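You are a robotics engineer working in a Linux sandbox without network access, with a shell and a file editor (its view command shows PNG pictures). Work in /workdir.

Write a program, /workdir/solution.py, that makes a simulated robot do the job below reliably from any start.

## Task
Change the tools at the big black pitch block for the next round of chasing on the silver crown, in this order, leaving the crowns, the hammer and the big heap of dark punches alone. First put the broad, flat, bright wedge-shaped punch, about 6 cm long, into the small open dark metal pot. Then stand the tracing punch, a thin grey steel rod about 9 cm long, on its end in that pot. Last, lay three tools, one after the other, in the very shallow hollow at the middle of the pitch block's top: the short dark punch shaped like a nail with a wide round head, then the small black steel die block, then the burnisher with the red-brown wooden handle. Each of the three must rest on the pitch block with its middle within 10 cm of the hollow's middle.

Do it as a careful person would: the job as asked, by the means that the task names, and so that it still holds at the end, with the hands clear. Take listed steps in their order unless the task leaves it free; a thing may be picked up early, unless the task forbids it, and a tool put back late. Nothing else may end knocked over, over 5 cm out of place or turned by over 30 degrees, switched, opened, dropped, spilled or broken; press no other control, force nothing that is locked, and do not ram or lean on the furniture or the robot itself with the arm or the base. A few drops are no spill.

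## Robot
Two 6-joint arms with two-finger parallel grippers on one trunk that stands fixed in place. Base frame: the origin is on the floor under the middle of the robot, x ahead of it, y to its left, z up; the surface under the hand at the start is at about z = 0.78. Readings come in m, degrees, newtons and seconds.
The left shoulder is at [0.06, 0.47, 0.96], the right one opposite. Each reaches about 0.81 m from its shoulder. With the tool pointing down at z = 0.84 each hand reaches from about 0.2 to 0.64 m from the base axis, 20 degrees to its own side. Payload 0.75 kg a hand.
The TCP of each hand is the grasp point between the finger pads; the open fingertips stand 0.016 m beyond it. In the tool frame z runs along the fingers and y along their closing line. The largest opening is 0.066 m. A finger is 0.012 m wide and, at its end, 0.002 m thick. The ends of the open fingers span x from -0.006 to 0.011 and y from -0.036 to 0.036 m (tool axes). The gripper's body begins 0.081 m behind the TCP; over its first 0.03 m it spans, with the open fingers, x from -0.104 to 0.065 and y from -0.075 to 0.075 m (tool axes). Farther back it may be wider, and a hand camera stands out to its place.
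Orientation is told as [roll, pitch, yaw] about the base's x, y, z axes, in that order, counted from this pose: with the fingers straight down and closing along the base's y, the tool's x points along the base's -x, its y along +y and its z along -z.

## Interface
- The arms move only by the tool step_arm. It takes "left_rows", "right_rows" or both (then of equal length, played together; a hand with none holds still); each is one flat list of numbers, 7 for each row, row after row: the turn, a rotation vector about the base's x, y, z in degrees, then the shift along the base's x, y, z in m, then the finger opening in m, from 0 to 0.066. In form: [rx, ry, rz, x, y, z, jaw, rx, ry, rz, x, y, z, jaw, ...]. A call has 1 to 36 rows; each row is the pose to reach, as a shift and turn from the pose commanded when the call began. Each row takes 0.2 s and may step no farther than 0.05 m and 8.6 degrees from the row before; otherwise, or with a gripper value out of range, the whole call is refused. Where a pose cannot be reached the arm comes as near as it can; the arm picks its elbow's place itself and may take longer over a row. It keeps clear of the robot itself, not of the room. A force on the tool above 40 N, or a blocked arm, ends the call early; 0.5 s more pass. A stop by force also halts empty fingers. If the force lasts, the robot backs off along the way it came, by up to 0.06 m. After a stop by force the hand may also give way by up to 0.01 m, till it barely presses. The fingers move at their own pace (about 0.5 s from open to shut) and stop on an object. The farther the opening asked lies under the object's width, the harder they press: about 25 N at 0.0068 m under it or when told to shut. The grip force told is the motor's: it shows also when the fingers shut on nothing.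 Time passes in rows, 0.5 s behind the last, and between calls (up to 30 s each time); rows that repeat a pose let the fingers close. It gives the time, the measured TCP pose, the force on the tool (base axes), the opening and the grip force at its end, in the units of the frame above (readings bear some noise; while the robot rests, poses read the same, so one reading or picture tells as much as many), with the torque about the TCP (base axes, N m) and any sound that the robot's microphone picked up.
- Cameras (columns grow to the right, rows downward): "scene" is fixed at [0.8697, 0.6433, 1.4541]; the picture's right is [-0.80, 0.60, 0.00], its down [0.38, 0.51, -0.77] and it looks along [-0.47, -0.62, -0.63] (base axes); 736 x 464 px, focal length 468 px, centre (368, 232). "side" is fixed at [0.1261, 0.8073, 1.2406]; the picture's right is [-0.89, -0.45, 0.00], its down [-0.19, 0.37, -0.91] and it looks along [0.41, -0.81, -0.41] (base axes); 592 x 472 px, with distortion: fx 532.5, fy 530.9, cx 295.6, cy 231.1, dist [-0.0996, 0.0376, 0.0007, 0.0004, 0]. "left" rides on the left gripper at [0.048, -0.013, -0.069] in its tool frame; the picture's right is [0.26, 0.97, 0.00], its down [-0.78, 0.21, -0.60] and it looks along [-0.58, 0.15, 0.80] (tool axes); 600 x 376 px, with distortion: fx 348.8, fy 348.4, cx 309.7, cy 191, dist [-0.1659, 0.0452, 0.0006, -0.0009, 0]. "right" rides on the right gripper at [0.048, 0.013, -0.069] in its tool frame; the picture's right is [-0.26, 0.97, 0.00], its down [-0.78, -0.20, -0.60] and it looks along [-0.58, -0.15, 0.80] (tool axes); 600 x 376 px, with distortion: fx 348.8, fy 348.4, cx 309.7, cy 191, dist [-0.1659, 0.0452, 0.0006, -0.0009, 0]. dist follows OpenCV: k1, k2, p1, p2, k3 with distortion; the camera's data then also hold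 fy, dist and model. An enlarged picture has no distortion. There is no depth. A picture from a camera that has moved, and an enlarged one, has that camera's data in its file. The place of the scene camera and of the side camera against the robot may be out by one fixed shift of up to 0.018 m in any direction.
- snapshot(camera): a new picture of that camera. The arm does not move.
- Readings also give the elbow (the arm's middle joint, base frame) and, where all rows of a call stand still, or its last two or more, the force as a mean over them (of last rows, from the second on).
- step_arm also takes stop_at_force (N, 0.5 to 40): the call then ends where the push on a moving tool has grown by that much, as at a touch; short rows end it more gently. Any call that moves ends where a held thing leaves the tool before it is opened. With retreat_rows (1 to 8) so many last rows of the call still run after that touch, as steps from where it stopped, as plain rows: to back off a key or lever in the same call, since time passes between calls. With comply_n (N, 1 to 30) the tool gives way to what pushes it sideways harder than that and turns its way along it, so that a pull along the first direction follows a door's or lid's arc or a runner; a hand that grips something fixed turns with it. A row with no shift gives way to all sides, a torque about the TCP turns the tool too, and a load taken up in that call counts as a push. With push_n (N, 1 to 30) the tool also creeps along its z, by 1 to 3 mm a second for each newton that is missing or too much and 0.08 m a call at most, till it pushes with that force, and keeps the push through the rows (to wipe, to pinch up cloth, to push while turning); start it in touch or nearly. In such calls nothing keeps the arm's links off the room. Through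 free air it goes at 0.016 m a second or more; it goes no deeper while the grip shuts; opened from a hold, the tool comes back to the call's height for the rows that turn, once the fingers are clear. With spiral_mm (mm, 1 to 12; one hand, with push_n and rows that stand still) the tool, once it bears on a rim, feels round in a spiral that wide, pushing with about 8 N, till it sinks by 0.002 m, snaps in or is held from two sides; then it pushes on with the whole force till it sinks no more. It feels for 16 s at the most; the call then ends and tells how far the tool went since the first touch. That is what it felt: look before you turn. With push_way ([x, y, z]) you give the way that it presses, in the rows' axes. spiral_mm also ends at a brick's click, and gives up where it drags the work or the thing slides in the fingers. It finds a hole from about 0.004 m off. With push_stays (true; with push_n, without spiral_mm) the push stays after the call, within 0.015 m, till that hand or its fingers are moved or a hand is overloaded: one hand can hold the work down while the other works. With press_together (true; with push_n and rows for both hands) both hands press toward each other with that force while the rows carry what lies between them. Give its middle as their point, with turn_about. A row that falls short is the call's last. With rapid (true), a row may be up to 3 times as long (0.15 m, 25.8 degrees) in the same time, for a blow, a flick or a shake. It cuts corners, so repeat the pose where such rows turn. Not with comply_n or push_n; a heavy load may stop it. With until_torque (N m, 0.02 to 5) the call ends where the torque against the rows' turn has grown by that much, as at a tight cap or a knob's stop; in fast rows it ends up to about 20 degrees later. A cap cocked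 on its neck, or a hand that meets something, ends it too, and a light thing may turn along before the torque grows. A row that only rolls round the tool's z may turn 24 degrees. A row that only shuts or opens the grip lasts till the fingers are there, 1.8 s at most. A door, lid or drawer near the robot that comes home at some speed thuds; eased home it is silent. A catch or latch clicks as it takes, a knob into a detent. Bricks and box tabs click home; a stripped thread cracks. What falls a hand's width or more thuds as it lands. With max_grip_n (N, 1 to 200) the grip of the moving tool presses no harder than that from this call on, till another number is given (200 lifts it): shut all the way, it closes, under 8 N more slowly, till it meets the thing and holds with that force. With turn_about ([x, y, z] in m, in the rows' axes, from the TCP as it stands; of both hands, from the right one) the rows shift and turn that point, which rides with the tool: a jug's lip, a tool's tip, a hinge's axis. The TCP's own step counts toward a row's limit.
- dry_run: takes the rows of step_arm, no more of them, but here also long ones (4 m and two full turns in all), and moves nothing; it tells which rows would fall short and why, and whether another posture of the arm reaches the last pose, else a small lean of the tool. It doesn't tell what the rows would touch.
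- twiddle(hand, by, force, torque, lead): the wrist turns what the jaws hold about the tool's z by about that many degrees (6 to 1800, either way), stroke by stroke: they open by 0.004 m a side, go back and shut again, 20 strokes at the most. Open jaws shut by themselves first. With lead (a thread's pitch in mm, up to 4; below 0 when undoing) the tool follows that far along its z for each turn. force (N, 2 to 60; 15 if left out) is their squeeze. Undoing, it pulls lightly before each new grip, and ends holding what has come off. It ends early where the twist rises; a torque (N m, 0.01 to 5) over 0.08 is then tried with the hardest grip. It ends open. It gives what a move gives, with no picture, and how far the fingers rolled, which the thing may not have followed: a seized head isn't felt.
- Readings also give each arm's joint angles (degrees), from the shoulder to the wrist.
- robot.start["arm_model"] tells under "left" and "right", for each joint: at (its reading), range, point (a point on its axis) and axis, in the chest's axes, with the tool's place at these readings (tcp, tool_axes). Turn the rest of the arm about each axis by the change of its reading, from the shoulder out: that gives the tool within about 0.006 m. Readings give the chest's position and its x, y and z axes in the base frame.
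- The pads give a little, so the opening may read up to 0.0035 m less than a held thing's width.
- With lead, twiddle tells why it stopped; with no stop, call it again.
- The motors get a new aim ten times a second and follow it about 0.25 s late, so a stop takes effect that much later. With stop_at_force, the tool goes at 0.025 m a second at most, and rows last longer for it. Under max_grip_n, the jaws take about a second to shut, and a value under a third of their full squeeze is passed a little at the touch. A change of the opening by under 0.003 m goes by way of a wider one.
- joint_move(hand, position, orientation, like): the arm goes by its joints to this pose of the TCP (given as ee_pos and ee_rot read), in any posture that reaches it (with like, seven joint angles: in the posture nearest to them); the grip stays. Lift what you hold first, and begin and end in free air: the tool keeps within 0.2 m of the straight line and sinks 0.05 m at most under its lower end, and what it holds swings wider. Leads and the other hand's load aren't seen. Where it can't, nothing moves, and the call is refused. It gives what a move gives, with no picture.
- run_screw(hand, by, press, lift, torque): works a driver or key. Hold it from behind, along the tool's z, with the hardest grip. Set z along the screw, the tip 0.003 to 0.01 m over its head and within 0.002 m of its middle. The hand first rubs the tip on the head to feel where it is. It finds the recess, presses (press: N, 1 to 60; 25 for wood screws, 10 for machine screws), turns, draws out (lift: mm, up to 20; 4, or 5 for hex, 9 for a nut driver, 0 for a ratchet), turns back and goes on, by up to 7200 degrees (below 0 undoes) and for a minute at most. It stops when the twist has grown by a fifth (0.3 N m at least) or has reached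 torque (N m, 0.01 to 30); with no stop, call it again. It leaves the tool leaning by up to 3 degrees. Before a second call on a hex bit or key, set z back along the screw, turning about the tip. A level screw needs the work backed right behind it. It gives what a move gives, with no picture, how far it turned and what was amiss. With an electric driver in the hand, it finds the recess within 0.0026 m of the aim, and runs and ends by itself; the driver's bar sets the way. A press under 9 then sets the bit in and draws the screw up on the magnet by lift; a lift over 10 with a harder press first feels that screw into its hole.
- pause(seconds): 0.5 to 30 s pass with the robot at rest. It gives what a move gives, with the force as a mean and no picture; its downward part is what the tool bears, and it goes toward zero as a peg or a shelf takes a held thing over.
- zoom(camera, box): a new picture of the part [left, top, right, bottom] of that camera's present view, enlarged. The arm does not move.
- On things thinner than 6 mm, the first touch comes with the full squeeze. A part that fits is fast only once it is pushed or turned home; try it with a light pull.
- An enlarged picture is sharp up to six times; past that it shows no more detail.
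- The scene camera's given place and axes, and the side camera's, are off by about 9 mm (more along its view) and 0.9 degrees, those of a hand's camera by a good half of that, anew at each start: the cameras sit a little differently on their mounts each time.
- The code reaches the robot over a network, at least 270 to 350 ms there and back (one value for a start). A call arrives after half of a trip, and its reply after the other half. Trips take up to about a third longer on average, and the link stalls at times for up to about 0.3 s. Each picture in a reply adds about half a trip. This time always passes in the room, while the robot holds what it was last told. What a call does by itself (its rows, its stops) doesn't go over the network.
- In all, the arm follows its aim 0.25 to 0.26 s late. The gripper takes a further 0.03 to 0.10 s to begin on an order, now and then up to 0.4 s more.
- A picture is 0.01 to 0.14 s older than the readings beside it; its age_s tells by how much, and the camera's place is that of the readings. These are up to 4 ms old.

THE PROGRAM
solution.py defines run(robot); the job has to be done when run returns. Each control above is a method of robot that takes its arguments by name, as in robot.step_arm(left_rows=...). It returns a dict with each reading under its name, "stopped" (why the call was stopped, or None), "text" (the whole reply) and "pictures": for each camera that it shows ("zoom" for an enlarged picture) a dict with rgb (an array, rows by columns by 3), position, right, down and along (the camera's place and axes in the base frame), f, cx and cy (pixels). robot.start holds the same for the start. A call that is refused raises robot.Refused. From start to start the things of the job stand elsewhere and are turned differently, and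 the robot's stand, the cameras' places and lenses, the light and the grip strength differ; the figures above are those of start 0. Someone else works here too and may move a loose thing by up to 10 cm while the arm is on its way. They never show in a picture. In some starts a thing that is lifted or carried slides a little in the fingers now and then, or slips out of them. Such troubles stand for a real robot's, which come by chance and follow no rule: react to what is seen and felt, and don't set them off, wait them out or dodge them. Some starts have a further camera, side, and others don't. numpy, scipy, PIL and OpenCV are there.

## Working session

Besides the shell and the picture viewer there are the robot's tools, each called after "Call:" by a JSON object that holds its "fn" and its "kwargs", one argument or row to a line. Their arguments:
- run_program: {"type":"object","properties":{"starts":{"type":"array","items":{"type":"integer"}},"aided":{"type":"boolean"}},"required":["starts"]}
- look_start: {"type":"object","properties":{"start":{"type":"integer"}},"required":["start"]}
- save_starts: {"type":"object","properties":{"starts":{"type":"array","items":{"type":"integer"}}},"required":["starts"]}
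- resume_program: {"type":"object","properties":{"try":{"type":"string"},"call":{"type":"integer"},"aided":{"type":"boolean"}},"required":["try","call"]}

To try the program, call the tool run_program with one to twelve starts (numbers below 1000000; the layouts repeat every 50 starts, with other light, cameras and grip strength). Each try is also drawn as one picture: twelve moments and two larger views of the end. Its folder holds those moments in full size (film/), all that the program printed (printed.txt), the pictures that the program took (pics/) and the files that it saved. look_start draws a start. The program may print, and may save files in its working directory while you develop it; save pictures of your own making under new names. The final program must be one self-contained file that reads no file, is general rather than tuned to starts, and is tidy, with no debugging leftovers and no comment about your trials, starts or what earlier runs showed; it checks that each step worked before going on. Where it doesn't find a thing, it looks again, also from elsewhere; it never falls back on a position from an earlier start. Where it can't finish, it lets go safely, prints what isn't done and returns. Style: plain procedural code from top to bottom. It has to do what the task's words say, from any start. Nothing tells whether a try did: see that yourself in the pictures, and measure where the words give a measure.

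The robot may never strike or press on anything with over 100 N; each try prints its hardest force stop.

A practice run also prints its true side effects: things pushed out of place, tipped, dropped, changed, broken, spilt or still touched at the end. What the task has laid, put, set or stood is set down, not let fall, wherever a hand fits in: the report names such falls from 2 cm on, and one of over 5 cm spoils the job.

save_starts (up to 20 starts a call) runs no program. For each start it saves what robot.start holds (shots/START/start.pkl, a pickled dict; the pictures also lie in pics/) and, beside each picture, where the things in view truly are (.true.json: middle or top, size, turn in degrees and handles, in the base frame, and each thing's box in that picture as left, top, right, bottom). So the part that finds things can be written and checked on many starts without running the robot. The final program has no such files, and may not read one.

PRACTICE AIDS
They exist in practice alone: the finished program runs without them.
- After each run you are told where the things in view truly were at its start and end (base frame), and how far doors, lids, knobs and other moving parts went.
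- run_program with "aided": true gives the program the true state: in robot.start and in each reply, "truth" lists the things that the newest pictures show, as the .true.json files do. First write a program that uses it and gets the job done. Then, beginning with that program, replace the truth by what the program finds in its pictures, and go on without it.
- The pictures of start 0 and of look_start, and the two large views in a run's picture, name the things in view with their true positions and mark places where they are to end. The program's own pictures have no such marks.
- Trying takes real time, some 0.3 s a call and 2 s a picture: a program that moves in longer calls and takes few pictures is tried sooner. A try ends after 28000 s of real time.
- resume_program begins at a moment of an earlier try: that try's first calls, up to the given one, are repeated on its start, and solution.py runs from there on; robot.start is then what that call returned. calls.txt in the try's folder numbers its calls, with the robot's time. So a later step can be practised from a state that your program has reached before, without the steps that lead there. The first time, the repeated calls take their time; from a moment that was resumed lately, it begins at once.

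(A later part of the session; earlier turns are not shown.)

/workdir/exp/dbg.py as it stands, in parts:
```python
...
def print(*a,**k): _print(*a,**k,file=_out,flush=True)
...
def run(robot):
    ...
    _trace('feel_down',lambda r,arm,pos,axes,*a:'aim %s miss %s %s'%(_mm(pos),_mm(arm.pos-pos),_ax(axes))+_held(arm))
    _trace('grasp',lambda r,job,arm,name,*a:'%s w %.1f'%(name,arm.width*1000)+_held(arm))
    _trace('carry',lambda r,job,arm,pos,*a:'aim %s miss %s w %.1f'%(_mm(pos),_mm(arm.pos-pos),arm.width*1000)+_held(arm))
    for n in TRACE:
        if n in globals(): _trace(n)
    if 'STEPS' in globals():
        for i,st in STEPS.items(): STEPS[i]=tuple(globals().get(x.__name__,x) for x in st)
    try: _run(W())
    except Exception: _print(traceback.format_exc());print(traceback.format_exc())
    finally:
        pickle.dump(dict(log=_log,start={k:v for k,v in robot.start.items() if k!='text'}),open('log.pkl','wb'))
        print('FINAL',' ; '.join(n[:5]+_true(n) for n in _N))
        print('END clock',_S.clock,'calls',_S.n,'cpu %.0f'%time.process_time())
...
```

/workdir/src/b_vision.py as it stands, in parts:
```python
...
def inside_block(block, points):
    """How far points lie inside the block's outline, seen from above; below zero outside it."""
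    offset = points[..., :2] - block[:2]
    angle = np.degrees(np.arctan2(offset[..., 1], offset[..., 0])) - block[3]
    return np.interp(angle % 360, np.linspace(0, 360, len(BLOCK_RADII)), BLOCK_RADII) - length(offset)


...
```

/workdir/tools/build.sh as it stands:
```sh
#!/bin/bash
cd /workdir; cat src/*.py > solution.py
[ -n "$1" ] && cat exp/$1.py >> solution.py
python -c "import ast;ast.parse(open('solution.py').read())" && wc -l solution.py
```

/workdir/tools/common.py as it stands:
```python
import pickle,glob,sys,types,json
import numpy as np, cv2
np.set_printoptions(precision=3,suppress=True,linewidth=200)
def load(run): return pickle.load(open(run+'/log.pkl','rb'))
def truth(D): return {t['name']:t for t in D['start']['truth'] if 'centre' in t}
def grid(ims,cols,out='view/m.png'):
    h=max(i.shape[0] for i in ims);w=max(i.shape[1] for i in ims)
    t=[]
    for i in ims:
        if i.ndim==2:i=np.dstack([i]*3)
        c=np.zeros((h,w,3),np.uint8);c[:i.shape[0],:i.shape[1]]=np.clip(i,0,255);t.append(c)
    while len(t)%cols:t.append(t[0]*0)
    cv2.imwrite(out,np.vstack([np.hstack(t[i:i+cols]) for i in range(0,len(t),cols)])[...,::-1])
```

Call:
{"fn": "run_program", "kwargs": {
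  "starts": [100,101,102,103,104,105,106,107,108,109],
  "aided": true
}}

```text
start 100: the program ran to its end; ended at 85 s after 42 calls; force stops 0; side effects: none; picture: runs/019_start100/film.png
truly, at the start (base frame, m): broad punch middle [0.48, 0.08, 0.854], turned -90.0 degrees; punch pot middle [0.586, 0.401, 0.807], turned 0.0 degrees; tracing punch middle [0.44, -0.04, 0.854], turned -90.0 degrees; punch pot top [0.586, 0.401, 0.784], turned 0.0 degrees; doming punch middle [0.51, 0.427, 0.785], turned 22.0 degrees; pitch block hollow top [0.555, 0.022, 0.842], turned 90.0 degrees; steel die block middle [0.343, 0.358, 0.788], turned -91.0 degrees; burnisher middle [0.491, -0.498, 0.788], turned -105.0 degrees; pitch block middle [0.518, 0.023, 0.819], turned 90.0 degrees
truly, at the end (base frame, m): broad punch middle [0.48, 0.08, 0.854], turned -90.0 degrees; punch pot middle [0.586, 0.401, 0.807], turned 0.0 degrees; tracing punch middle [0.44, -0.04, 0.854], turned -90.0 degrees; punch pot top [0.586, 0.401, 0.784], turned 0.0 degrees; doming punch middle [0.51, 0.427, 0.785], turned 22.0 degrees; pitch block hollow top [0.555, 0.022, 0.842], turned 90.0 degrees; steel die block middle [0.343, 0.358, 0.788], turned -91.0 degrees; burnisher middle [0.491, -0.498, 0.788], turned -105.0 degrees; silver offcut middle [0.544, 0.055, 0.843], turned 90.0 degrees; pitch block middle [0.518, 0.023, 0.819], turned 90.0 degrees
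truly, parts that move: scale tare button slides from 0 (shut) to 2 (open) mm: -0 at the start, -0 to -0 on the way, -0 at the end
Traceback (most recent call last):
  File "solution.py", line 1213, in run
    try: _run(W())
         ~~~~^^^^^
  File "solution.py", line 1124, in run
    survey(job)
    ~~~~~~^^^^^
  File "solution.py", line 1147, in w
    try: r=fn(*a,**k)
           ~~^^^^^^^^
  File "solution.py", line 1199, in sv2
    def sv2(job): _S.job=job;return _sv(job)
                                    ~~~^^^^^
  File "solution.py", line 773, in survey
    first_sightings(job, name, on_block, views)
    ~~~~~~~~~~~~~~~^^^^^^^^^^^^^^^^^^^^^^^^^^^^
  File "solution.py", line 791, in first_sightings
    if not is_another(job, name, group[0]):
           ~~~~~~~~~~^^^^^^^^^^^^^^^^^^^^^
  File "solution.py", line 755, in is_another
    for rival in seek(job, match.view, other, spot_of(job, name, match), 0.015)]
                 ~~~~^^^^^^^^^^^^^^^^^^^^^^^^^^^^^^^^^^^^^^^^^^^^^^^^^^^^^^^^^^
  File "solution.py", line 734, in seek
    inside = inside_block(job.block, np.asarray(centre))
  File "solution.py", line 249, in inside_block
    offset = points[..., :2] - block[:2]
                               ~~~~~^^^^
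TypeError: 'NoneType' object is not subscriptable

start 101: the program ran to its end; ended at 88 s after 42 calls; force stops 0; side effects: none; picture: runs/019_start101/film.png
truly, at the start (base frame, m): broad punch middle [0.48, 0.08, 0.854], turned -90.0 degrees; punch pot middle [0.633, 0.37, 0.807], turned -151.0 degrees; tracing punch middle [0.44, -0.04, 0.854], turned -90.0 degrees; punch pot top [0.633, 0.37, 0.784], turned -151.0 degrees; doming punch middle [0.451, 0.31, 0.785], turned -28.0 degrees; pitch block hollow top [0.555, 0.022, 0.842], turned 90.0 degrees; steel die block middle [0.395, 0.421, 0.788], turned 27.0 degrees; burnisher middle [0.487, -0.424, 0.788], turned 177.0 degrees; pitch block middle [0.518, 0.023, 0.819], turned 90.0 degrees
truly, at the end (base frame, m): broad punch middle [0.48, 0.08, 0.854], turned -90.0 degrees; punch pot middle [0.633, 0.37, 0.807], turned -151.0 degrees; tracing punch middle [0.44, -0.04, 0.854], turned -90.0 degrees; punch pot top [0.633, 0.37, 0.784], turned -151.0 degrees; doming punch middle [0.451, 0.31, 0.785], turned -28.0 degrees; pitch block hollow top [0.555, 0.022, 0.842], turned 90.0 degrees; steel die block middle [0.395, 0.421, 0.788], turned 27.0 degrees; burnisher middle [0.487, -0.424, 0.788], turned 177.0 degrees; silver offcut middle [0.544, 0.055, 0.843], turned 90.0 degrees; pitch block middle [0.518, 0.023, 0.819], turned 90.0 degrees
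truly, parts that move: scale tare button slides from 0 (shut) to 2 (open) mm: -0 at the start, -0 to -0 on the way, -0 at the end; far left upper drawer slides from 0 (shut) to 340 (open) mm: 0 at the start, 0 to 0 on the way, 0 at the end; middle left upper drawer slides from 0 (shut) to 340 (open) mm: 0 at the start, 0 to 0 on the way, 0 at the end
Traceback (most recent call last):
  File "solution.py", line 1213, in run
    try: _run(W())
         ~~~~^^^^^
  File "solution.py", line 1124, in run
    survey(job)
    ~~~~~~^^^^^
  File "solution.py", line 1147, in w
    try: r=fn(*a,**k)
           ~~^^^^^^^^
  File "solution.py", line 1199, in sv2
    def sv2(job): _S.job=job;return _sv(job)
                                    ~~~^^^^^
  File "solution.py", line 773, in survey
    first_sightings(job, name, on_block, views)
    ~~~~~~~~~~~~~~~^^^^^^^^^^^^^^^^^^^^^^^^^^^^
  File "solution.py", line 791, in first_sightings
    if not is_another(job, name, group[0]):
           ~~~~~~~~~~^^^^^^^^^^^^^^^^^^^^^
  File "solution.py", line 755, in is_another
    for rival in seek(job, match.view, other, spot_of(job, name, match), 0.015)]
                 ~~~~^^^^^^^^^^^^^^^^^^^^^^^^^^^^^^^^^^^^^^^^^^^^^^^^^^^^^^^^^^
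  File "solution.py", line 734, in seek
    inside = inside_block(job.block, np.asarray(centre))
  File "solution.py", line 249, in inside_block
    offset = points[..., :2] - block[:2]
                               ~~~~~^^^^
TypeError: 'NoneType' object is not subscriptable

start 102: the program ran to its end; ended at 86 s after 42 calls; force stops 0; side effects: none; picture: runs/019_start102/film.png
truly, at the start (base frame, m): broad punch middle [0.48, 0.03, 0.854], turned -90.0 degrees; punch pot middle [0.752, 0.311, 0.807], turned 152.0 degrees; tracing punch middle [0.44, -0.09, 0.854], turned -90.0 degrees; punch pot top [0.752, 0.311, 0.784], turned 152.0 degrees; doming punch middle [0.428, 0.357, 0.785], turned -106.0 degrees; pitch block hollow top [0.555, -0.028, 0.842], turned 90.0 degrees; steel die block middle [0.353, 0.272, 0.788], turned 26.0 degrees; burnisher middle [0.488, -0.557, 0.788], turned -123.0 degrees; silver offcut middle [0.544, 0.005, 0.843], turned 90.0 degrees; pitch block middle [0.518, -0.027, 0.819], turned 90.0 degrees; far left upper drawer middle [0.477, 0.345, 0.637], slid to 0.0 (shut 0.0, open 0.34); scale tare button middle [0.594, 0.485, 0.799], slid to -0.0 (shut 0.0, open 0.002)
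truly, at the end (base frame, m): broad punch middle [0.48, 0.03, 0.854], turned -90.0 degrees; punch pot middle [0.752, 0.311, 0.807], turned 152.0 degrees; tracing punch middle [0.44, -0.09, 0.854], turned -90.0 degrees; punch pot top [0.752, 0.311, 0.784], turned 152.0 degrees; doming punch middle [0.428, 0.357, 0.785], turned -106.0 degrees; pitch block hollow top [0.555, -0.028, 0.842], turned 90.0 degrees; steel die block middle [0.353, 0.272, 0.788], turned 26.0 degrees; burnisher middle [0.488, -0.557, 0.788], turned -123.0 degrees; silver offcut middle [0.544, 0.005, 0.843], turned 90.0 degrees; pitch block middle [0.518, -0.027, 0.819], turned 90.0 degrees
truly, parts that move: far left upper drawer slides from 0 (shut) to 340 (open) mm: 0 at the start, 0 to 0 on the way, 0 at the end; scale tare button slides from 0 (shut) to 2 (open) mm: -0 at the start, -0 to -0 on the way, -0 at the end; middle left upper drawer slides from 0 (shut) to 340 (open) mm: 0 at the start, 0 to 0 on the way, 0 at the end
Traceback (most recent call last):
  File "solution.py", line 1213, in run
    try: _run(W())
         ~~~~^^^^^
  File "solution.py", line 1124, in run
    survey(job)
    ~~~~~~^^^^^
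  File "solution.py", line 1147, in w
    try: r=fn(*a,**k)
           ~~^^^^^^^^
  File "solution.py", line 1199, in sv2
    def sv2(job): _S.job=job;return _sv(job)
                                    ~~~^^^^^
  File "solution.py", line 773, in survey
    first_sightings(job, name, on_block, views)
    ~~~~~~~~~~~~~~~^^^^^^^^^^^^^^^^^^^^^^^^^^^^
  File "solution.py", line 791, in first_sightings
    if not is_another(job, name, group[0]):
           ~~~~~~~~~~^^^^^^^^^^^^^^^^^^^^^
  File "solution.py", line 755, in is_another
    for rival in seek(job, match.view, other, spot_of(job, name, match), 0.015)]
                 ~~~~^^^^^^^^^^^^^^^^^^^^^^^^^^^^^^^^^^^^^^^^^^^^^^^^^^^^^^^^^^
  File "solution.py", line 734, in seek
    inside = inside_block(job.block, np.asarray(centre))
  File "solution.py", line 249, in inside_block
    offset = points[..., :2] - block[:2]
                               ~~~~~^^^^
TypeError: 'NoneType' object is not subscriptable

start 103: the program ran to its end; ended at 91 s after 42 calls; force stops 0; side effects: none; picture: runs/019_start103/film.png
truly, at the start (base frame, m): broad punch middle [0.48, 0.03, 0.854], turned -90.0 degrees; punch pot middle [0.684, 0.313, 0.807], turned -24.0 degrees; tracing punch middle [0.44, -0.09, 0.854], turned -90.0 degrees; punch pot top [0.684, 0.313, 0.784], turned -24.0 degrees; doming punch middle [0.54, 0.295, 0.785], turned 1.0 degrees; pitch block hollow top [0.555, -0.028, 0.842], turned 90.0 degrees; steel die block middle [0.393, 0.368, 0.788], turned 154.0 degrees; burnisher middle [0.668, -0.369, 0.788], turned -19.0 degrees; pitch block middle [0.518, -0.027, 0.819], turned 90.0 degrees; silver offcut middle [0.544, 0.005, 0.843], turned 90.0 degrees
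truly, at the end (base frame, m): broad punch middle [0.48, 0.03, 0.854], turned -90.0 degrees; punch pot middle [0.684, 0.313, 0.807], turned -24.0 degrees; tracing punch middle [0.44, -0.09, 0.854], turned -90.0 degrees; punch pot top [0.684, 0.313, 0.784], turned -24.0 degrees; doming punch middle [0.54, 0.295, 0.785], turned 1.0 degrees; pitch block hollow top [0.555, -0.028, 0.842], turned 90.0 degrees; steel die block middle [0.393, 0.368, 0.788], turned 154.0 degrees; burnisher middle [0.668, -0.369, 0.788], turned -19.0 degrees; silver offcut middle [0.544, 0.005, 0.843], turned 90.0 degrees; pitch block middle [0.518, -0.027, 0.819], turned 90.0 degrees
truly, parts that move: scale tare button slides from 0 (shut) to 2 (open) mm: -0 at the start, -0 to -0 on the way, -0 at the end; far left upper drawer slides from 0 (shut) to 340 (open) mm: 0 at the start, 0 to 0 on the way, 0 at the end; middle left upper drawer slides from 0 (shut) to 340 (open) mm: 0 at the start, 0 to 0 on the way, 0 at the end
Traceback (most recent call last):
  File "solution.py", line 1213, in run
    try: _run(W())
         ~~~~^^^^^
  File "solution.py", line 1124, in run
    survey(job)
    ~~~~~~^^^^^
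  File "solution.py", line 1147, in w
    try: r=fn(*a,**k)
           ~~^^^^^^^^
  File "solution.py", line 1199, in sv2
    def sv2(job): _S.job=job;return _sv(job)
                                    ~~~^^^^^
  File "solution.py", line 773, in survey
    first_sightings(job, name, on_block, views)
    ~~~~~~~~~~~~~~~^^^^^^^^^^^^^^^^^^^^^^^^^^^^
  File "solution.py", line 791, in first_sightings
    if not is_another(job, name, group[0]):
           ~~~~~~~~~~^^^^^^^^^^^^^^^^^^^^^
  File "solution.py", line 755, in is_another
    for rival in seek(job, match.view, other, spot_of(job, name, match), 0.015)]
                 ~~~~^^^^^^^^^^^^^^^^^^^^^^^^^^^^^^^^^^^^^^^^^^^^^^^^^^^^^^^^^^
  File "solution.py", line 734, in seek
    inside = inside_block(job.block, np.asarray(centre))
  File "solution.py", line 249, in inside_block
    offset = points[..., :2] - block[:2]
                               ~~~~~^^^^
TypeError: 'NoneType' object is not subscriptable

start 104: the program ran to its end; ended at 87 s after 42 calls; force stops 0; side effects: none; picture: runs/019_start104/film.png
truly, at the start (base frame, m): broad punch middle [0.48, 0.03, 0.854], turned -90.0 degrees; punch pot middle [0.701, 0.291, 0.807], turned 27.0 degrees; tracing punch middle [0.44, -0.09, 0.854], turned -90.0 degrees; punch pot top [0.701, 0.291, 0.784], turned 27.0 degrees; doming punch middle [0.506, 0.283, 0.785], turned -100.0 degrees; pitch block hollow top [0.555, -0.028, 0.842], turned 90.0 degrees; steel die block middle [0.364, 0.267, 0.788], turned 19.0 degrees; burnisher middle [0.498, -0.54, 0.788], turned -143.0 degrees; pitch block middle [0.518, -0.027, 0.819], turned 90.0 degrees; silver offcut middle [0.544, 0.005, 0.843], turned 90.0 degrees; scale tare button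 middle [0.594, 0.485, 0.799], slid to -0.0 (shut 0.0, open 0.002)
truly, at the end (base frame, m): broad punch middle [0.48, 0.03, 0.854], turned -90.0 degrees; punch pot middle [0.701, 0.291, 0.807], turned 27.0 degrees; tracing punch middle [0.44, -0.09, 0.854], turned -90.0 degrees; punch pot top [0.701, 0.291, 0.784], turned 27.0 degrees; doming punch middle [0.506, 0.283, 0.785], turned -100.0 degrees; pitch block hollow top [0.555, -0.028, 0.842], turned 90.0 degrees; steel die block middle [0.364, 0.267, 0.788], turned 19.0 degrees; burnisher middle [0.498, -0.54, 0.788], turned -143.0 degrees; silver offcut middle [0.544, 0.005, 0.843], turned 90.0 degrees; pitch block middle [0.518, -0.027, 0.819], turned 90.0 degrees
truly, parts that move: scale tare button slides from 0 (shut) to 2 (open) mm: -0 at the start, -0 to -0 on the way, -0 at the end; middle left upper drawer slides from 0 (shut) to 340 (open) mm: 0 at the start, 0 to 0 on the way, 0 at the end
Traceback (most recent call last):
  File "solution.py", line 1213, in run
    try: _run(W())
         ~~~~^^^^^
  File "solution.py", line 1124, in run
    survey(job)
    ~~~~~~^^^^^
  File "solution.py", line 1147, in w
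    try: r=fn(*a,**k)
           ~~^^^^^^^^
  File "solution.py", line 1199, in sv2
    def sv2(job): _S.job=job;return _sv(job)
                                    ~~~^^^^^
  File "solution.py", line 773, in survey
    first_sightings(job, name, on_block, views)
    ~~~~~~~~~~~~~~~^^^^^^^^^^^^^^^^^^^^^^^^^^^^
  File "solution.py", line 791, in first_sightings
    if not is_another(job, name, group[0]):
           ~~~~~~~~~~^^^^^^^^^^^^^^^^^^^^^
  File "solution.py", line 755, in is_another
    for rival in seek(job, match.view, other, spot_of(job, name, match), 0.015)]
                 ~~~~^^^^^^^^^^^^^^^^^^^^^^^^^^^^^^^^^^^^^^^^^^^^^^^^^^^^^^^^^^
  File "solution.py", line 734, in seek
    inside = inside_block(job.block, np.asarray(centre))
  File "solution.py", line 249, in inside_block
    offset = points[..., :2] - block[:2]
                               ~~~~~^^^^
TypeError: 'NoneType' object is not subscriptable

start 105: the program ran to its end; ended at 87 s after 42 calls; force stops 0; side effects: none; picture: runs/019_start105/film.png
truly, at the start (base frame, m): broad punch middle [0.43, 0.08, 0.854], turned -90.0 degrees; punch pot middle [0.565, 0.444, 0.807], turned -139.0 degrees; tracing punch middle [0.39, -0.04, 0.854], turned -90.0 degrees; punch pot top [0.565, 0.444, 0.784], turned -139.0 degrees; doming punch middle [0.495, 0.351, 0.785], turned 133.0 degrees; pitch block hollow top [0.505, 0.022, 0.842], turned 90.0 degrees; steel die block middle [0.306, 0.397, 0.788], turned -12.0 degrees; burnisher middle [0.474, -0.504, 0.788], turned -149.0 degrees; pitch block middle [0.468, 0.023, 0.819], turned 90.0 degrees
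truly, at the end (base frame, m): broad punch middle [0.43, 0.08, 0.854], turned -90.0 degrees; punch pot middle [0.565, 0.444, 0.807], turned -139.0 degrees; tracing punch middle [0.39, -0.04, 0.854], turned -90.0 degrees; punch pot top [0.565, 0.444, 0.784], turned -139.0 degrees; doming punch middle [0.495, 0.351, 0.785], turned 133.0 degrees; pitch block hollow top [0.505, 0.022, 0.842], turned 90.0 degrees; steel die block middle [0.306, 0.397, 0.788], turned -12.0 degrees; burnisher middle [0.474, -0.504, 0.788], turned -149.0 degrees; silver offcut middle [0.494, 0.055, 0.843], turned 90.0 degrees; pitch block middle [0.468, 0.023, 0.819], turned 90.0 degrees
truly, parts that move: scale tare button slides from 0 (shut) to 2 (open) mm: -0 at the start, -0 to -0 on the way, -0 at the end
Traceback (most recent call last):
  File "solution.py", line 1213, in run
    try: _run(W())
         ~~~~^^^^^
  File "solution.py", line 1124, in run
    survey(job)
    ~~~~~~^^^^^
  File "solution.py", line 1147, in w
    try: r=fn(*a,**k)
           ~~^^^^^^^^
  File "solution.py", line 1199, in sv2
    def sv2(job): _S.job=job;return _sv(job)
                                    ~~~^^^^^
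  File "solution.py", line 773, in survey
    first_sightings(job, name, on_block, views)
    ~~~~~~~~~~~~~~~^^^^^^^^^^^^^^^^^^^^^^^^^^^^
  File "solution.py", line 791, in first_sightings
    if not is_another(job, name, group[0]):
           ~~~~~~~~~~^^^^^^^^^^^^^^^^^^^^^
  File "solution.py", line 755, in is_another
    for rival in seek(job, match.view, other, spot_of(job, name, match), 0.015)]
                 ~~~~^^^^^^^^^^^^^^^^^^^^^^^^^^^^^^^^^^^^^^^^^^^^^^^^^^^^^^^^^^
  File "solution.py", line 734, in seek
    inside = inside_block(job.block, np.asarray(centre))
  File "solution.py", line 249, in inside_block
    offset = points[..., :2] - block[:2]
                               ~~~~~^^^^
TypeError: 'NoneType' object is not subscriptable

start 106: the program ran to its end; ended at 87 s after 42 calls; force stops 0; side effects: none; picture: runs/019_start106/film.png
truly, at the start (base frame, m): broad punch middle [0.48, 0.03, 0.854], turned -90.0 degrees; punch pot middle [0.665, 0.351, 0.807], turned -88.0 degrees; tracing punch middle [0.44, -0.09, 0.854], turned -90.0 degrees; punch pot top [0.665, 0.351, 0.784], turned -88.0 degrees; doming punch middle [0.477, 0.324, 0.785], turned 153.0 degrees; pitch block hollow top [0.555, -0.028, 0.842], turned 90.0 degrees; steel die block middle [0.35, 0.272, 0.788], turned -120.0 degrees; burnisher middle [0.695, -0.467, 0.788], turned -68.0 degrees; pitch block middle [0.518, -0.027, 0.819], turned 90.0 degrees; silver offcut middle [0.544, 0.005, 0.843], turned 90.0 degrees; scale tare button middle [0.594, 0.485, 0.799], slid to -0.0 (shut 0.0, open 0.002)
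truly, at the end (base frame, m): broad punch middle [0.48, 0.03, 0.854], turned -90.0 degrees; punch pot middle [0.665, 0.351, 0.807], turned -88.0 degrees; tracing punch middle [0.44, -0.09, 0.854], turned -90.0 degrees; punch pot top [0.665, 0.351, 0.784], turned -88.0 degrees; doming punch middle [0.477, 0.324, 0.785], turned 153.0 degrees; pitch block hollow top [0.555, -0.028, 0.842], turned 90.0 degrees; steel die block middle [0.35, 0.272, 0.788], turned -120.0 degrees; burnisher middle [0.695, -0.467, 0.788], turned -68.0 degrees; silver offcut middle [0.544, 0.005, 0.843], turned 90.0 degrees; pitch block middle [0.518, -0.027, 0.819], turned 90.0 degrees
truly, parts that move: scale tare button slides from 0 (shut) to 2 (open) mm: -0 at the start, -0 to -0 on the way, -0 at the end; far left upper drawer slides from 0 (shut) to 340 (open) mm: 0 at the start, 0 to 0 on the way, 0 at the end
Traceback (most recent call last):
  File "solution.py", line 1213, in run
    try: _run(W())
         ~~~~^^^^^
  File "solution.py", line 1124, in run
    survey(job)
    ~~~~~~^^^^^
  File "solution.py", line 1147, in w
    try: r=fn(*a,**k)
           ~~^^^^^^^^
  File "solution.py", line 1199, in sv2
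    def sv2(job): _S.job=job;return _sv(job)
                                    ~~~^^^^^
  File "solution.py", line 773, in survey
    first_sightings(job, name, on_block, views)
    ~~~~~~~~~~~~~~~^^^^^^^^^^^^^^^^^^^^^^^^^^^^
  File "solution.py", line 791, in first_sightings
    if not is_another(job, name, group[0]):
           ~~~~~~~~~~^^^^^^^^^^^^^^^^^^^^^
  File "solution.py", line 755, in is_another
    for rival in seek(job, match.view, other, spot_of(job, name, match), 0.015)]
                 ~~~~^^^^^^^^^^^^^^^^^^^^^^^^^^^^^^^^^^^^^^^^^^^^^^^^^^^^^^^^^^
  File "solution.py", line 734, in seek
    inside = inside_block(job.block, np.asarray(centre))
  File "solution.py", line 249, in inside_block
    offset = points[..., :2] - block[:2]
                               ~~~~~^^^^
TypeError: 'NoneType' object is not subscriptable

start 107: the program ran to its end; ended at 89 s after 42 calls; force stops 0; side effects: none; picture: runs/019_start107/film.png
truly, at the start (base frame, m): broad punch middle [0.48, 0.13, 0.854], turned -90.0 degrees; punch pot middle [0.76, 0.397, 0.807], turned 105.0 degrees; tracing punch middle [0.44, 0.01, 0.854], turned -90.0 degrees; punch pot top [0.76, 0.397, 0.784], turned 105.0 degrees; doming punch middle [0.532, 0.448, 0.785], turned 94.0 degrees; pitch block hollow top [0.555, 0.072, 0.842], turned 90.0 degrees; steel die block middle [0.397, 0.409, 0.788], turned 1.0 degrees; burnisher middle [0.508, -0.485, 0.788], turned -66.0 degrees; pitch block middle [0.518, 0.073, 0.819], turned 90.0 degrees; middle left upper drawer middle [0.477, -0.125, 0.637], slid to 0.0 (shut 0.0, open 0.34)
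truly, at the end (base frame, m): broad punch middle [0.48, 0.13, 0.854], turned -90.0 degrees; punch pot middle [0.76, 0.397, 0.807], turned 105.0 degrees; tracing punch middle [0.44, 0.01, 0.854], turned -90.0 degrees; punch pot top [0.76, 0.397, 0.784], turned 105.0 degrees; doming punch middle [0.532, 0.448, 0.785], turned 94.0 degrees; pitch block hollow top [0.555, 0.072, 0.842], turned 90.0 degrees; steel die block middle [0.397, 0.409, 0.788], turned 1.0 degrees; burnisher middle [0.508, -0.485, 0.788], turned -66.0 degrees; silver offcut middle [0.544, 0.105, 0.843], turned 90.0 degrees; pitch block middle [0.518, 0.073, 0.819], turned 90.0 degrees
truly, parts that move: middle left upper drawer slides from 0 (shut) to 340 (open) mm: 0 at the start, 0 to 0 on the way, 0 at the end; scale tare button slides from 0 (shut) to 2 (open) mm: -0 at the start, -0 to -0 on the way, -0 at the end; far left upper drawer slides from 0 (shut) to 340 (open) mm: 0 at the start, 0 to 0 on the way, 0 at the end
Traceback (most recent call last):
  File "solution.py", line 1213, in run
    try: _run(W())
         ~~~~^^^^^
  File "solution.py", line 1124, in run
    survey(job)
    ~~~~~~^^^^^
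  File "solution.py", line 1147, in w
    try: r=fn(*a,**k)
           ~~^^^^^^^^
  File "solution.py", line 1199, in sv2
    def sv2(job): _S.job=job;return _sv(job)
                                    ~~~^^^^^
  File "solution.py", line 773, in survey
    first_sightings(job, name, on_block, views)
    ~~~~~~~~~~~~~~~^^^^^^^^^^^^^^^^^^^^^^^^^^^^
  File "solution.py", line 791, in first_sightings
    if not is_another(job, name, group[0]):
           ~~~~~~~~~~^^^^^^^^^^^^^^^^^^^^^
  File "solution.py", line 755, in is_another
    for rival in seek(job, match.view, other, spot_of(job, name, match), 0.015)]
                 ~~~~^^^^^^^^^^^^^^^^^^^^^^^^^^^^^^^^^^^^^^^^^^^^^^^^^^^^^^^^^^
  File "solution.py", line 734, in seek
    inside = inside_block(job.block, np.asarray(centre))
  File "solution.py", line 249, in inside_block
    offset = points[..., :2] - block[:2]
                               ~~~~~^^^^
TypeError: 'NoneType' object is not subscriptable

start 108: the program ran to its end; ended at 88 s after 42 calls; force stops 0; side effects: none; picture: runs/019_start108/film.png
truly, at the start (base frame, m): broad punch middle [0.48, 0.08, 0.854], turned -90.0 degrees; punch pot middle [0.534, 0.354, 0.807], turned -63.0 degrees; tracing punch middle [0.44, -0.04, 0.854], turned -90.0 degrees; punch pot top [0.534, 0.354, 0.784], turned -63.0 degrees; doming punch middle [0.457, 0.31, 0.785], turned -42.0 degrees; pitch block hollow top [0.555, 0.022, 0.842], turned 90.0 degrees; steel die block middle [0.422, 0.351, 0.788], turned -87.0 degrees; burnisher middle [0.529, -0.338, 0.788], turned 59.0 degrees; pitch block middle [0.518, 0.023, 0.819], turned 90.0 degrees; silver offcut middle [0.544, 0.055, 0.843], turned 90.0 degrees; middle left upper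 drawer middle [0.477, -0.175, 0.637], slid to 0.0 (shut 0.0, open 0.34)
truly, at the end (base frame, m): broad punch middle [0.48, 0.08, 0.854], turned -90.0 degrees; punch pot middle [0.534, 0.354, 0.807], turned -63.0 degrees; tracing punch middle [0.44, -0.04, 0.854], turned -90.0 degrees; punch pot top [0.534, 0.354, 0.784], turned -63.0 degrees; doming punch middle [0.457, 0.31, 0.785], turned -42.0 degrees; pitch block hollow top [0.555, 0.022, 0.842], turned 90.0 degrees; steel die block middle [0.422, 0.351, 0.788], turned -87.0 degrees; burnisher middle [0.529, -0.338, 0.788], turned 59.0 degrees; silver offcut middle [0.544, 0.055, 0.843], turned 90.0 degrees; pitch block middle [0.518, 0.023, 0.819], turned 90.0 degrees
truly, parts that move: middle left upper drawer slides from 0 (shut) to 340 (open) mm: 0 at the start, 0 to 0 on the way, 0 at the end; scale tare button slides from 0 (shut) to 2 (open) mm: -0 at the start, -0 to -0 on the way, -0 at the end; far left upper drawer slides from 0 (shut) to 340 (open) mm: 0 at the start, 0 to 0 on the way, 0 at the end
Traceback (most recent call last):
  File "solution.py", line 1213, in run
    try: _run(W())
         ~~~~^^^^^
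  File "solution.py", line 1124, in run
    survey(job)
    ~~~~~~^^^^^
  File "solution.py", line 1147, in w
    try: r=fn(*a,**k)
           ~~^^^^^^^^
  File "solution.py", line 1199, in sv2
    def sv2(job): _S.job=job;return _sv(job)
                                    ~~~^^^^^
  File "solution.py", line 773, in survey
    first_sightings(job, name, on_block, views)
    ~~~~~~~~~~~~~~~^^^^^^^^^^^^^^^^^^^^^^^^^^^^
  File "solution.py", line 791, in first_sightings
    if not is_another(job, name, group[0]):
           ~~~~~~~~~~^^^^^^^^^^^^^^^^^^^^^
  File "solution.py", line 755, in is_another
    for rival in seek(job, match.view, other, spot_of(job, name, match), 0.015)]
                 ~~~~^^^^^^^^^^^^^^^^^^^^^^^^^^^^^^^^^^^^^^^^^^^^^^^^^^^^^^^^^^
  File "solution.py", line 734, in seek
    inside = inside_block(job.block, np.asarray(centre))
  File "solution.py", line 249, in inside_block
    offset = points[..., :2] - block[:2]
                               ~~~~~^^^^
TypeError: 'NoneType' object is not subscriptable

start 109: the program ran to its end; ended at 89 s after 42 calls; force stops 0; side effects: none; picture: runs/019_start109/film.png
truly, at the start (base frame, m): broad punch middle [0.53, 0.03, 0.854], turned -90.0 degrees; punch pot middle [0.737, 0.381, 0.807], turned 176.0 degrees; tracing punch middle [0.49, -0.09, 0.854], turned -90.0 degrees; punch pot top [0.737, 0.381, 0.784], turned 176.0 degrees; doming punch middle [0.567, 0.324, 0.785], turned 107.0 degrees; pitch block hollow top [0.605, -0.028, 0.842], turned 90.0 degrees; steel die block middle [0.434, 0.338, 0.788], turned -99.0 degrees; burnisher middle [0.538, -0.394, 0.788], turned -171.0 degrees; pitch block middle [0.568, -0.027, 0.819], turned 90.0 degrees; silver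 offcut middle [0.594, 0.005, 0.843], turned 90.0 degrees; middle left upper drawer middle [0.527, -0.225, 0.637], slid to 0.0 (shut 0.0, open 0.34)
truly, at the end (base frame, m): broad punch middle [0.53, 0.03, 0.854], turned -90.0 degrees; punch pot middle [0.737, 0.381, 0.807], turned 176.0 degrees; tracing punch middle [0.49, -0.09, 0.854], turned -90.0 degrees; punch pot top [0.737, 0.381, 0.784], turned 176.0 degrees; doming punch middle [0.567, 0.324, 0.785], turned 107.0 degrees; pitch block hollow top [0.605, -0.028, 0.842], turned 90.0 degrees; steel die block middle [0.434, 0.338, 0.788], turned -99.0 degrees; burnisher middle [0.538, -0.394, 0.788], turned -171.0 degrees; silver offcut middle [0.594, 0.005, 0.843], turned 90.0 degrees; pitch block middle [0.568, -0.027, 0.819], turned 90.0 degrees
truly, parts that move: middle left upper drawer slides from 0 (shut) to 340 (open) mm: 0 at the start, 0 to 0 on the way, 0 at the end; scale tare button slides from 0 (shut) to 2 (open) mm: -0 at the start, -0 to -0 on the way, -0 at the end; far left upper drawer slides from 0 (shut) to 340 (open) mm: 0 at the start, 0 to 0 on the way, 0 at the end
Traceback (most recent call last):
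  File "solution.py", line 1213, in run
    try: _run(W())
         ~~~~^^^^^
  File "solution.py", line 1124, in run
    survey(job)
    ~~~~~~^^^^^
  File "solution.py", line 1147, in w
    try: r=fn(*a,**k)
           ~~^^^^^^^^
  File "solution.py", line 1199, in sv2
    def sv2(job): _S.job=job;return _sv(job)
                                    ~~~^^^^^
  File "solution.py", line 773, in survey
    first_sightings(job, name, on_block, views)
    ~~~~~~~~~~~~~~~^^^^^^^^^^^^^^^^^^^^^^^^^^^^
  File "solution.py", line 791, in first_sightings
    if not is_another(job, name, group[0]):
           ~~~~~~~~~~^^^^^^^^^^^^^^^^^^^^^
  File "solution.py", line 755, in is_another
    for rival in seek(job, match.view, other, spot_of(job, name, match), 0.015)]
                 ~~~~^^^^^^^^^^^^^^^^^^^^^^^^^^^^^^^^^^^^^^^^^^^^^^^^^^^^^^^^^^
  File "solution.py", line 734, in seek
    inside = inside_block(job.block, np.asarray(centre))
  File "solution.py", line 249, in inside_block
    offset = points[..., :2] - block[:2]
                               ~~~~~^^^^
TypeError: 'NoneType' object is not subscriptable
```

```bash
cd /workdir && python - <<'E'
def sub(path,old,new,count=1):
    s=open(path).read();assert s.count(old)>=1,(path,old[:60]);open(path,'w').write(s.replace(old,new,count))
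sub('src/d_scene.py','''    inside = inside_block(job.block, np.asarray(centre))
    grounds = [False] if name == "pot" else [on_block for on_block in (False, True) if (inside if on_block else -inside) > -half]
''','''    inside = -np.inf if job.block is None or name == "pot" else inside_block(job.block, np.asarray(centre))
    grounds = [on_block for on_block in (False, True) if (inside if on_block else -inside) > -half]
''')
sub('exp/dbg.py',"except Exception: _print(traceback.format_exc());print(traceback.format_exc())","except Exception: _print('CRASH',traceback.format_exc().split(chr(10))[-2]);print(traceback.format_exc())")
E
rm -rf runs/019_*; tools/build.sh dbg
```

```text
1219 solution.py
```

Call:
{"fn": "run_program", "kwargs": {
  "starts": [100],
  "aided": true
}}

```text
start 100: the program ran to its end; ended at 401 s after 216 calls; force stops 0; side effects: none; picture: runs/020_start100/film.png
truly, at the start (base frame, m): broad punch middle [0.48, 0.08, 0.854], turned -90.0 degrees; punch pot middle [0.586, 0.401, 0.807], turned 0.0 degrees; tracing punch middle [0.44, -0.04, 0.854], turned -90.0 degrees; punch pot top [0.586, 0.401, 0.784], turned 0.0 degrees; doming punch middle [0.51, 0.427, 0.785], turned 22.0 degrees; pitch block hollow top [0.555, 0.022, 0.842], turned 90.0 degrees; steel die block middle [0.343, 0.358, 0.788], turned -91.0 degrees; burnisher middle [0.491, -0.498, 0.788], turned -105.0 degrees; pitch block middle [0.518, 0.023, 0.819], turned 90.0 degrees
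truly, at the end (base frame, m): broad punch middle [0.596, 0.39, 0.813], turned 131.0 degrees; punch pot middle [0.584, 0.403, 0.807], turned 1.0 degrees; tracing punch middle [0.571, 0.422, 0.823], turned -49.0 degrees; punch pot top [0.584, 0.403, 0.784], turned 1.0 degrees; doming punch middle [0.559, 0.01, 0.848], turned -27.0 degrees; pitch block hollow top [0.555, 0.022, 0.842], turned 90.0 degrees; steel die block middle [0.571, 0.086, 0.85], turned -30.0 degrees; burnisher middle [0.556, -0.038, 0.862], turned 16.0 degrees; scale tare button middle [0.594, 0.535, 0.799], slid to -0.0 (shut 0.0, open 0.002)
truly, parts that move: scale tare button slides from 0 (shut) to 2 (open) mm: -0 at the start, -0 to -0 on the way, -0 at the end
```

```bash
cd /workdir && python tools/fd.py runs/020_start100 | cut -c1-200; grep -vE 'plan_pick|INHAND|let_go' runs/020_start100/trace.txt | cut -c1-200 | tail -48
```

```text
00  57 pick r559 z869 [ 2.4 -1.5  2.2] |2.4| 5.4/-0.4 2.0/0.2 3.1/0.2 1.9/0.1 2.4/1.2 0.1/1.5 -0.1/3.3 -0.0/2.9 0.1/0.2
00  72 put  r537 z841 [ 0.5 -0.7  1.8] |1.7| 7.9/2.0 3.1/2.1 2.2/1.5 3.0/2.1 2.3/2.6 0.2/2.5 -0.1/3.7 0.3/4.1 0.1/1.3
00  91 pick r607 z868 [-0.1 -0.6  3.8] |2.9| 7.8/2.8 3.7/1.7 2.1/2.2 0.7/2.6 0.2/3.1 -0.0/4.3 -0.0/2.2
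00 107 put  r500 z859 [1.2 1.4 0.1] |2.6| 7.3/3.3 2.7/2.5 2.7/2.5 2.2/2.4 2.3/2.3 3.0/2.6 0.5/3.1 0.3/3.6 0.2/4.7 0.2/1.5
00 125 pick r452 z797 [-0.4  0.2  2.5] |2.3| 8.1/1.9 2.1/1.7 2.6/2.2 2.4/2.1 0.6/3.7 -0.0/0.6
00 143 put  r673 z863 [ 3.8 -1.   1.6] |-0.6| 6.7/-1.0 1.9/-0.7 2.6/-1.9 1.7/-0.5 0.4/1.8 2.6/1.2 4.4/1.0 1.7/0.5 2.3/1.1 2.5/1.7 0.3/1.1 -0.0/1.8 0.2/3.1 0.2/1.7
00 160 pick r307 z798 [0.7 0.5 0.9] |1.9| 7.5/2.0 2.3/1.9 2.5/1.3 2.5/1.7 2.5/1.3 1.0/3.3 0.1/1.8
00 178 put  r633 z862 [ 1.7 -2.8  1.9] |0.8| 1.9/1.5 2.2/2.5 2.1/3.2 3.6/1.3 1.0/3.1 4.7/1.8 0.3/2.4 4.2/1.9 2.1/1.6 2.5/1.6 0.8/2.4 0.1/2.0 -0.0/1.9 -0.0/-0.7
00 197 pick r438 z798 [1.3 0.9 1.6] |1.3| 6.3/-0.5 2.1/-0.1 2.4/-0.2 3.0/-0.3 1.4/0.1 0.1/1.4 0.2/2.8 -0.2/-0.7
00 211 put  r636 z862 [ 0.1  0.6 14.1] |0.2| 6.5/2.4 1.7/2.9 3.8/2.3 0.1/2.6 -0.0/3.2 1.5/1.9 0.2/3.3 0.1/3.7 -0.0/4.3 -0.1/1.7
# 61 t  146  see -> True pot [590.9 400.8 835.   78.5] sc 0.69 0.51 0.68 | true [586. 401. 807.] y0 t0 #61 (cpu 0.4)
# 62 t  149  carry -> True aim [586.  406.6 909.2] miss [ 0.2  0.5 -1.9] w 15.3 held [593.3 398.8 880.6] y129 t78 | true [589. 399. 878.] y128 t79 #62 (cpu 0.0)
# 72 t  161  feel_down -> True aim [592.4 399.  841.2] miss [ 0.5 -0.7  1.8] tilt 48 head -50 y.z -0.00 x.z 0.74 held [599.9 389.7 816.4] y132 t78 | true [595. 391. 814.] y130 t78 #72 (cpu 0.0)
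# 76 t  167  see -> True pot [590.8 401.  835.  143.6] sc 0.51 0.68 0.74 | true [586. 401. 807.] y0 t0 #76 (cpu 0.5)
True True
# 78 t  170  see -> True pot [590.4 400.7 835.   36.4] sc 0.68 0.74 0.75 | true [586. 401. 807.] y0 t0 #78 (cpu 0.5)
True True
# 78 t  170 put_in_pot -> True  (cpu 1.5)
# 80 t  175 see -> True tracing punch [442.2 -38.9 855.1 -90. ] sc 0.80 0.71 0.76 | true [440. -40. 854.] y-90 t2 #80 (cpu 0.7)
# 82 t  182  lies_still -> True tracing punch [442.2 -38.9 855.1 -90. ] sc 0.80 0.71 0.76 | true [440. -40. 854.] y-90 t2 #82 (cpu 0.3)
# 91 t  193  feel_down -> True aim [442.2  -2.2 868.5] miss [-0.1 -0.6  3.8] tilt 42 head -90 y.z 0.00 x.z -0.67 (cpu 0.0)
# 93 t  197 grasp -> True tracing punch w 9.5 held [442.2 -37.9 890.9] y-90 t1 | true [439. -40. 890.] y-92 t2 #93 (cpu 0.4)
# 94 t  205  carry -> True aim [526.7 480.2 939.2] miss [ 0.5  1.5 -1.2] w 9.5 held [539.8 466.9 903. ] y-48 t86 | true [536. 468. 901.] y-26 t94 #94 (cpu 0.0)
# 95 t  205  see -> True pot [590.7 400.9 835.1  34.3] sc 0.74 0.75 0.77 | true [586. 401. 807.] y0 t0 #95 (cpu 0.6)
# 96 t  208  carry -> True aim [565.7 430.6 926.7] miss [ 0.4  0.7 -1.1] w 9.5 held [578.8 416.5 890.7] y-45 t86 | true [575. 418. 889.] y-24 t95 #96 (cpu 0.0)
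#107 t  220  feel_down -> True aim [559.3 438.3 858.7] miss [1.2 1.4 0.1] tilt 52 head -50 y.z 0.00 x.z 0.79 held [573.3 424.5 824. ] y-55 t86 | true [571. 422. 823.] y-49 t101 #107 (cpu 0.0)
#111 t  226  see -> True pot [589.5 402.1 834.1 122.7] sc 0.75 0.77 0.76 | true [584. 403. 807.] y1 t0 #111 (cpu 0.6)
True True
#113 t  229  see -> True pot [588.1 403.  834.8  38.9] sc 0.77 0.76 0.76 | true [584. 403. 807.] y1 t0 #113 (cpu 0.5)
True True
#113 t  229 put_in_pot -> True  (cpu 1.8)
#115 t  232 see -> True nail punch [514.7 427.5 785.   20.6] sc 0.88 0.87 0.72 | true [510. 427. 785.] y22 t12 #115 (cpu 0.5)
#117 t  238  lies_still -> True nail punch [514.7 427.5 785.   20.6] sc 0.88 0.87 0.72 | true [510. 427. 785.] y22 t12 #117 (cpu 0.3)
#125 t  249  feel_down -> True aim [510.3 425.8 797.1] miss [-0.4  0.2  2.5] tilt 36 head 21 y.z 0.00 x.z -0.59 (cpu 0.0)
#127 t  253 grasp -> True nail punch w 11.7 held [515.1 427.5 824.6] y21 t-0 | true [510. 426. 825.] y22 t12 #127 (cpu 0.4)
#128 t  258  carry -> True aim [554.2  13.  912.9] miss [-1.8 -0.1 -2.8] w 11.7 held [556.6  10.5 895.4] y-30 t1 | true [553.  10. 893.] y-28 t13 #128 (cpu 0.0)
#143 t  275  feel_down -> True aim [554.2  13.  862.9] miss [ 3.8 -1.   1.6] tilt 36 head -30 y.z -0.00 x.z -0.58 held [562.5   9.3 849.9] y-30 t-1 | true [559.  10. 848.] y-27 t11 #143 (cpu 0.0)
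#147 t  284  see -> True nail punch [561.2  10.2 849.4 -28.6] sc 0.84 | true [559.  10. 848.] y-27 t8 #147 (cpu 0.5)
#147 t  284 lay_in_hollow -> True  (cpu 0.7)
#149 t  289 see -> True die block [347.2 360.9 787.8 177.7] sc 0.83 0.81 0.79 | true [343. 358. 788.] y-91 t0 #149 (cpu 0.5)
#151 t  295  lies_still -> True die block [347.  360.  788.4  88.2] sc 0.81 0.79 0.93 | true [343. 358. 788.] y-91 t0 #151 (cpu 0.4)
#160 t  307  feel_down -> True aim [347.1 361.5 798.1] miss [0.7 0.5 0.9] tilt 24 head -92 y.z 0.00 x.z -0.41 (cpu 0.0)
#162 t  310 grasp -> True die block w 18.4 held [348.9 361.  826.1] y87 t-0 | true [346. 359. 826.] y-92 t1 #162 (cpu 0.5)
#163 t  315  carry -> True aim [567.9  91.4 911.5] miss [-1.9  1.1 -2.5] w 18.4 held [567.7  91.5 898.5] y150 t-1 | true [566.  90. 896.] y-30 t1 #163 (cpu 0.0)
#178 t  332  feel_down -> True aim [567.9  91.4 861.5] miss [ 1.7 -2.8  1.9] tilt 24 head -30 y.z -0.00 x.z -0.41 held [571.5  87.4 852.9] y150 t1 | true [570.  86. 851.] y-30 t1 #178 (cpu 0.0)
#182 t  340  see -> True die block [573.3  86.3 851.  148.7] sc 0.86 | true [571.  86. 850.] y-30 t5 #182 (cpu 0.5)
#182 t  340 lay_in_hollow -> True  (cpu 0.7)
#185 t  348 see -> True burnisher [ 492.4 -501.2  787.5 -105.2] sc 0.91 0.89 0.91 | true [ 491. -498.  788.] y-105 t3 #185 (cpu 0.7)
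#187 t  353  lies_still -> True burnisher [ 492.4 -501.2  787.5 -105.2] sc 0.91 0.89 0.91 | true [ 491. -498.  788.] y-105 t3 #187 (cpu 0.4)
#197 t  366  feel_down -> True aim [ 498.4 -479.   797.6] miss [1.3 0.9 1.6] tilt 30 head -105 y.z 0.00 x.z -0.50 (cpu 0.0)
#199 t  370 grasp -> True burnisher w 18.1 held [ 492.  -502.1  822.9] y-105 t-0 | true [ 492. -500.  824.] y-104 t3 #199 (cpu 0.5)
#200 t  375  carry -> True aim [534.5 -45.8 912.2] miss [-0.8  0.4 -3.3] w 18.1 held [556.9 -39.1 897.1] y15 t0 | true [555. -38. 896.] y16 t4 #200 (cpu 0.0)
#211 t  388  feel_down -> True aim [534.5 -45.8 862.2] miss [ 0.1  0.6 14.1] tilt 30 head 15 y.z -0.00 x.z -0.50 held [558.  -38.7 865. ] y15 t-1 | true [556. -38. 862.] y16 t8 #211 (cpu 0.0)
#215 t  396  see -> True burnisher [564.  -35.8 851.9  14.8] sc 0.91 | true [556. -38. 862.] y16 t8 #215 (cpu 0.5)
#215 t  396 lay_in_hollow -> True  (cpu 0.6)
All tools are changed.
FINAL pot | true [584. 403. 807.] y1 t0 #216 ; broad | true [596. 390. 813.] y131 t69 #216 ; traci | true [571. 422. 823.] y-49 t102 #216 ; nail  | true [559.  10. 848.] y-27 t8 #216 ; die b | true [5
END clock 400.4 calls 216 cpu 74
```

```bash
cd /workdir && cat > tools/rodsteps.py <<'E'
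import sys,re;sys.path.insert(0,'tools')
from common import *
# the rod's lean, its place against the pot and the pot's shift, call by call, from entry to release
for run in sys.argv[1:]:
    D=load(run);L=open(run+'/trace.txt').read()
    ends=[int(m) for m in re.findall(r'# *(\d+) t *\d+ put_in_pot',L)]
    if len(ends)<2: print(run,'no rod');continue
    n1=ends[1];n0=max(int(m) for m in re.findall(r'# *(\d+) t *\d+ +carry',L) if int(m)<n1);p0=None;out=[];last=None
    for l in D['log']:
        if l['kind']=='step_arm' and n0<=l['n']<=n1:
            T={t['name']:t for t in l['r'].get('truth') or [] if 'centre' in t}
            if 'tracing punch' in T and 'punch pot' in T:
                r,p=T['tracing punch'],np.array(T['punch pot']['centre']);p0=p if p0 is None else p0
                s='%.0f/r%.0f/z%.0f/p%.0f%s'%(r['tilt']-90,np.linalg.norm((r['centre']-p)[:2])*1000,r['centre'][2]*1000-824,np.linalg.norm(p-p0)*1000,'T%d'%T['punch pot']['tilt'] if T['punch pot'].get('tilt') else '')
                if s!=last: out.append(s)
                last=s
    print(run[-3:],' '.join(out))
E
python tools/rodsteps.py runs/020_start100 runs/018_start6[0-9]
```

```text
100 5/r20/z65/p0 9/r27/z20/p0 10/r27/z13/p0 10/r27/z10/p0 10/r26/z7/p1 10/r26/z5/p2 10/r26/z3/p1 10/r24/z0/p3 10/r24/z-1/p3 10/r23/z-1/p3 11/r23/z-1/p3 12/r23/z-1/p3
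t60 5/r26/z57/p0 5/r25/z9/p0 5/r26/z6/p0 5/r26/z3/p0 5/r26/z0/p0 5/r25/z0/p0 6/r25/z0/p0
t61 7/r22/z54/p0 8/r22/z4/p0 8/r22/z2/p0 8/r21/z0/p0 8/r20/z0/p0 37/r11/z-7/p0
t62 5/r25/z59/p0 5/r26/z9/p0 5/r26/z7/p0 5/r25/z6/p0 5/r25/z2/p1 5/r24/z0/p1 5/r23/z0/p1 7/r24/z0/p1
t63 6/r27/z59/p0 6/r26/z11/p0 6/r26/z9/p0 6/r26/z6/p0 6/r26/z4/p0 6/r25/z1/p1 6/r25/z0/p1 6/r24/z0/p1 7/r25/z0/p1
t64 5/r24/z58/p0 5/r23/z10/p0 5/r24/z7/p0 5/r24/z4/p0 5/r24/z2/p0 6/r25/z0/p0 5/r25/z0/p0 6/r24/z0/p0
t65 6/r26/z61/p0 6/r24/z12/p0 6/r24/z10/p0 6/r24/z8/p0 6/r25/z4/p0 6/r24/z3/p0 6/r24/z1/p1 6/r25/z0/p0 7/r24/z0/p0 8/r25/z0/p0
t66 5/r26/z59/p0 5/r26/z9/p0 5/r26/z7/p0 5/r26/z5/p0 5/r26/z0/p0 5/r25/z0/p0 5/r26/z0/p0 6/r26/z0/p0
t67 -2/r27/z59/p0 -2/r26/z7/p0 -2/r26/z4/p0 -2/r26/z2/p0 -2/r26/z0/p0 -3/r26/z0/p1T1 -3/r25/z0/p1T1 -3/r26/z0/p0
t68 6/r26/z56/p0 6/r26/z9/p0 6/r26/z6/p0 6/r24/z3/p1 6/r24/z1/p1 6/r25/z0/p1 6/r24/z0/p1 7/r25/z0/p1
t69 5/r26/z62/p0 6/r26/z12/p0 6/r26/z9/p0 5/r25/z6/p1 6/r25/z4/p1 5/r25/z0/p1 6/r25/z0/p1 5/r25/z0/p1 6/r25/z0/p1
```

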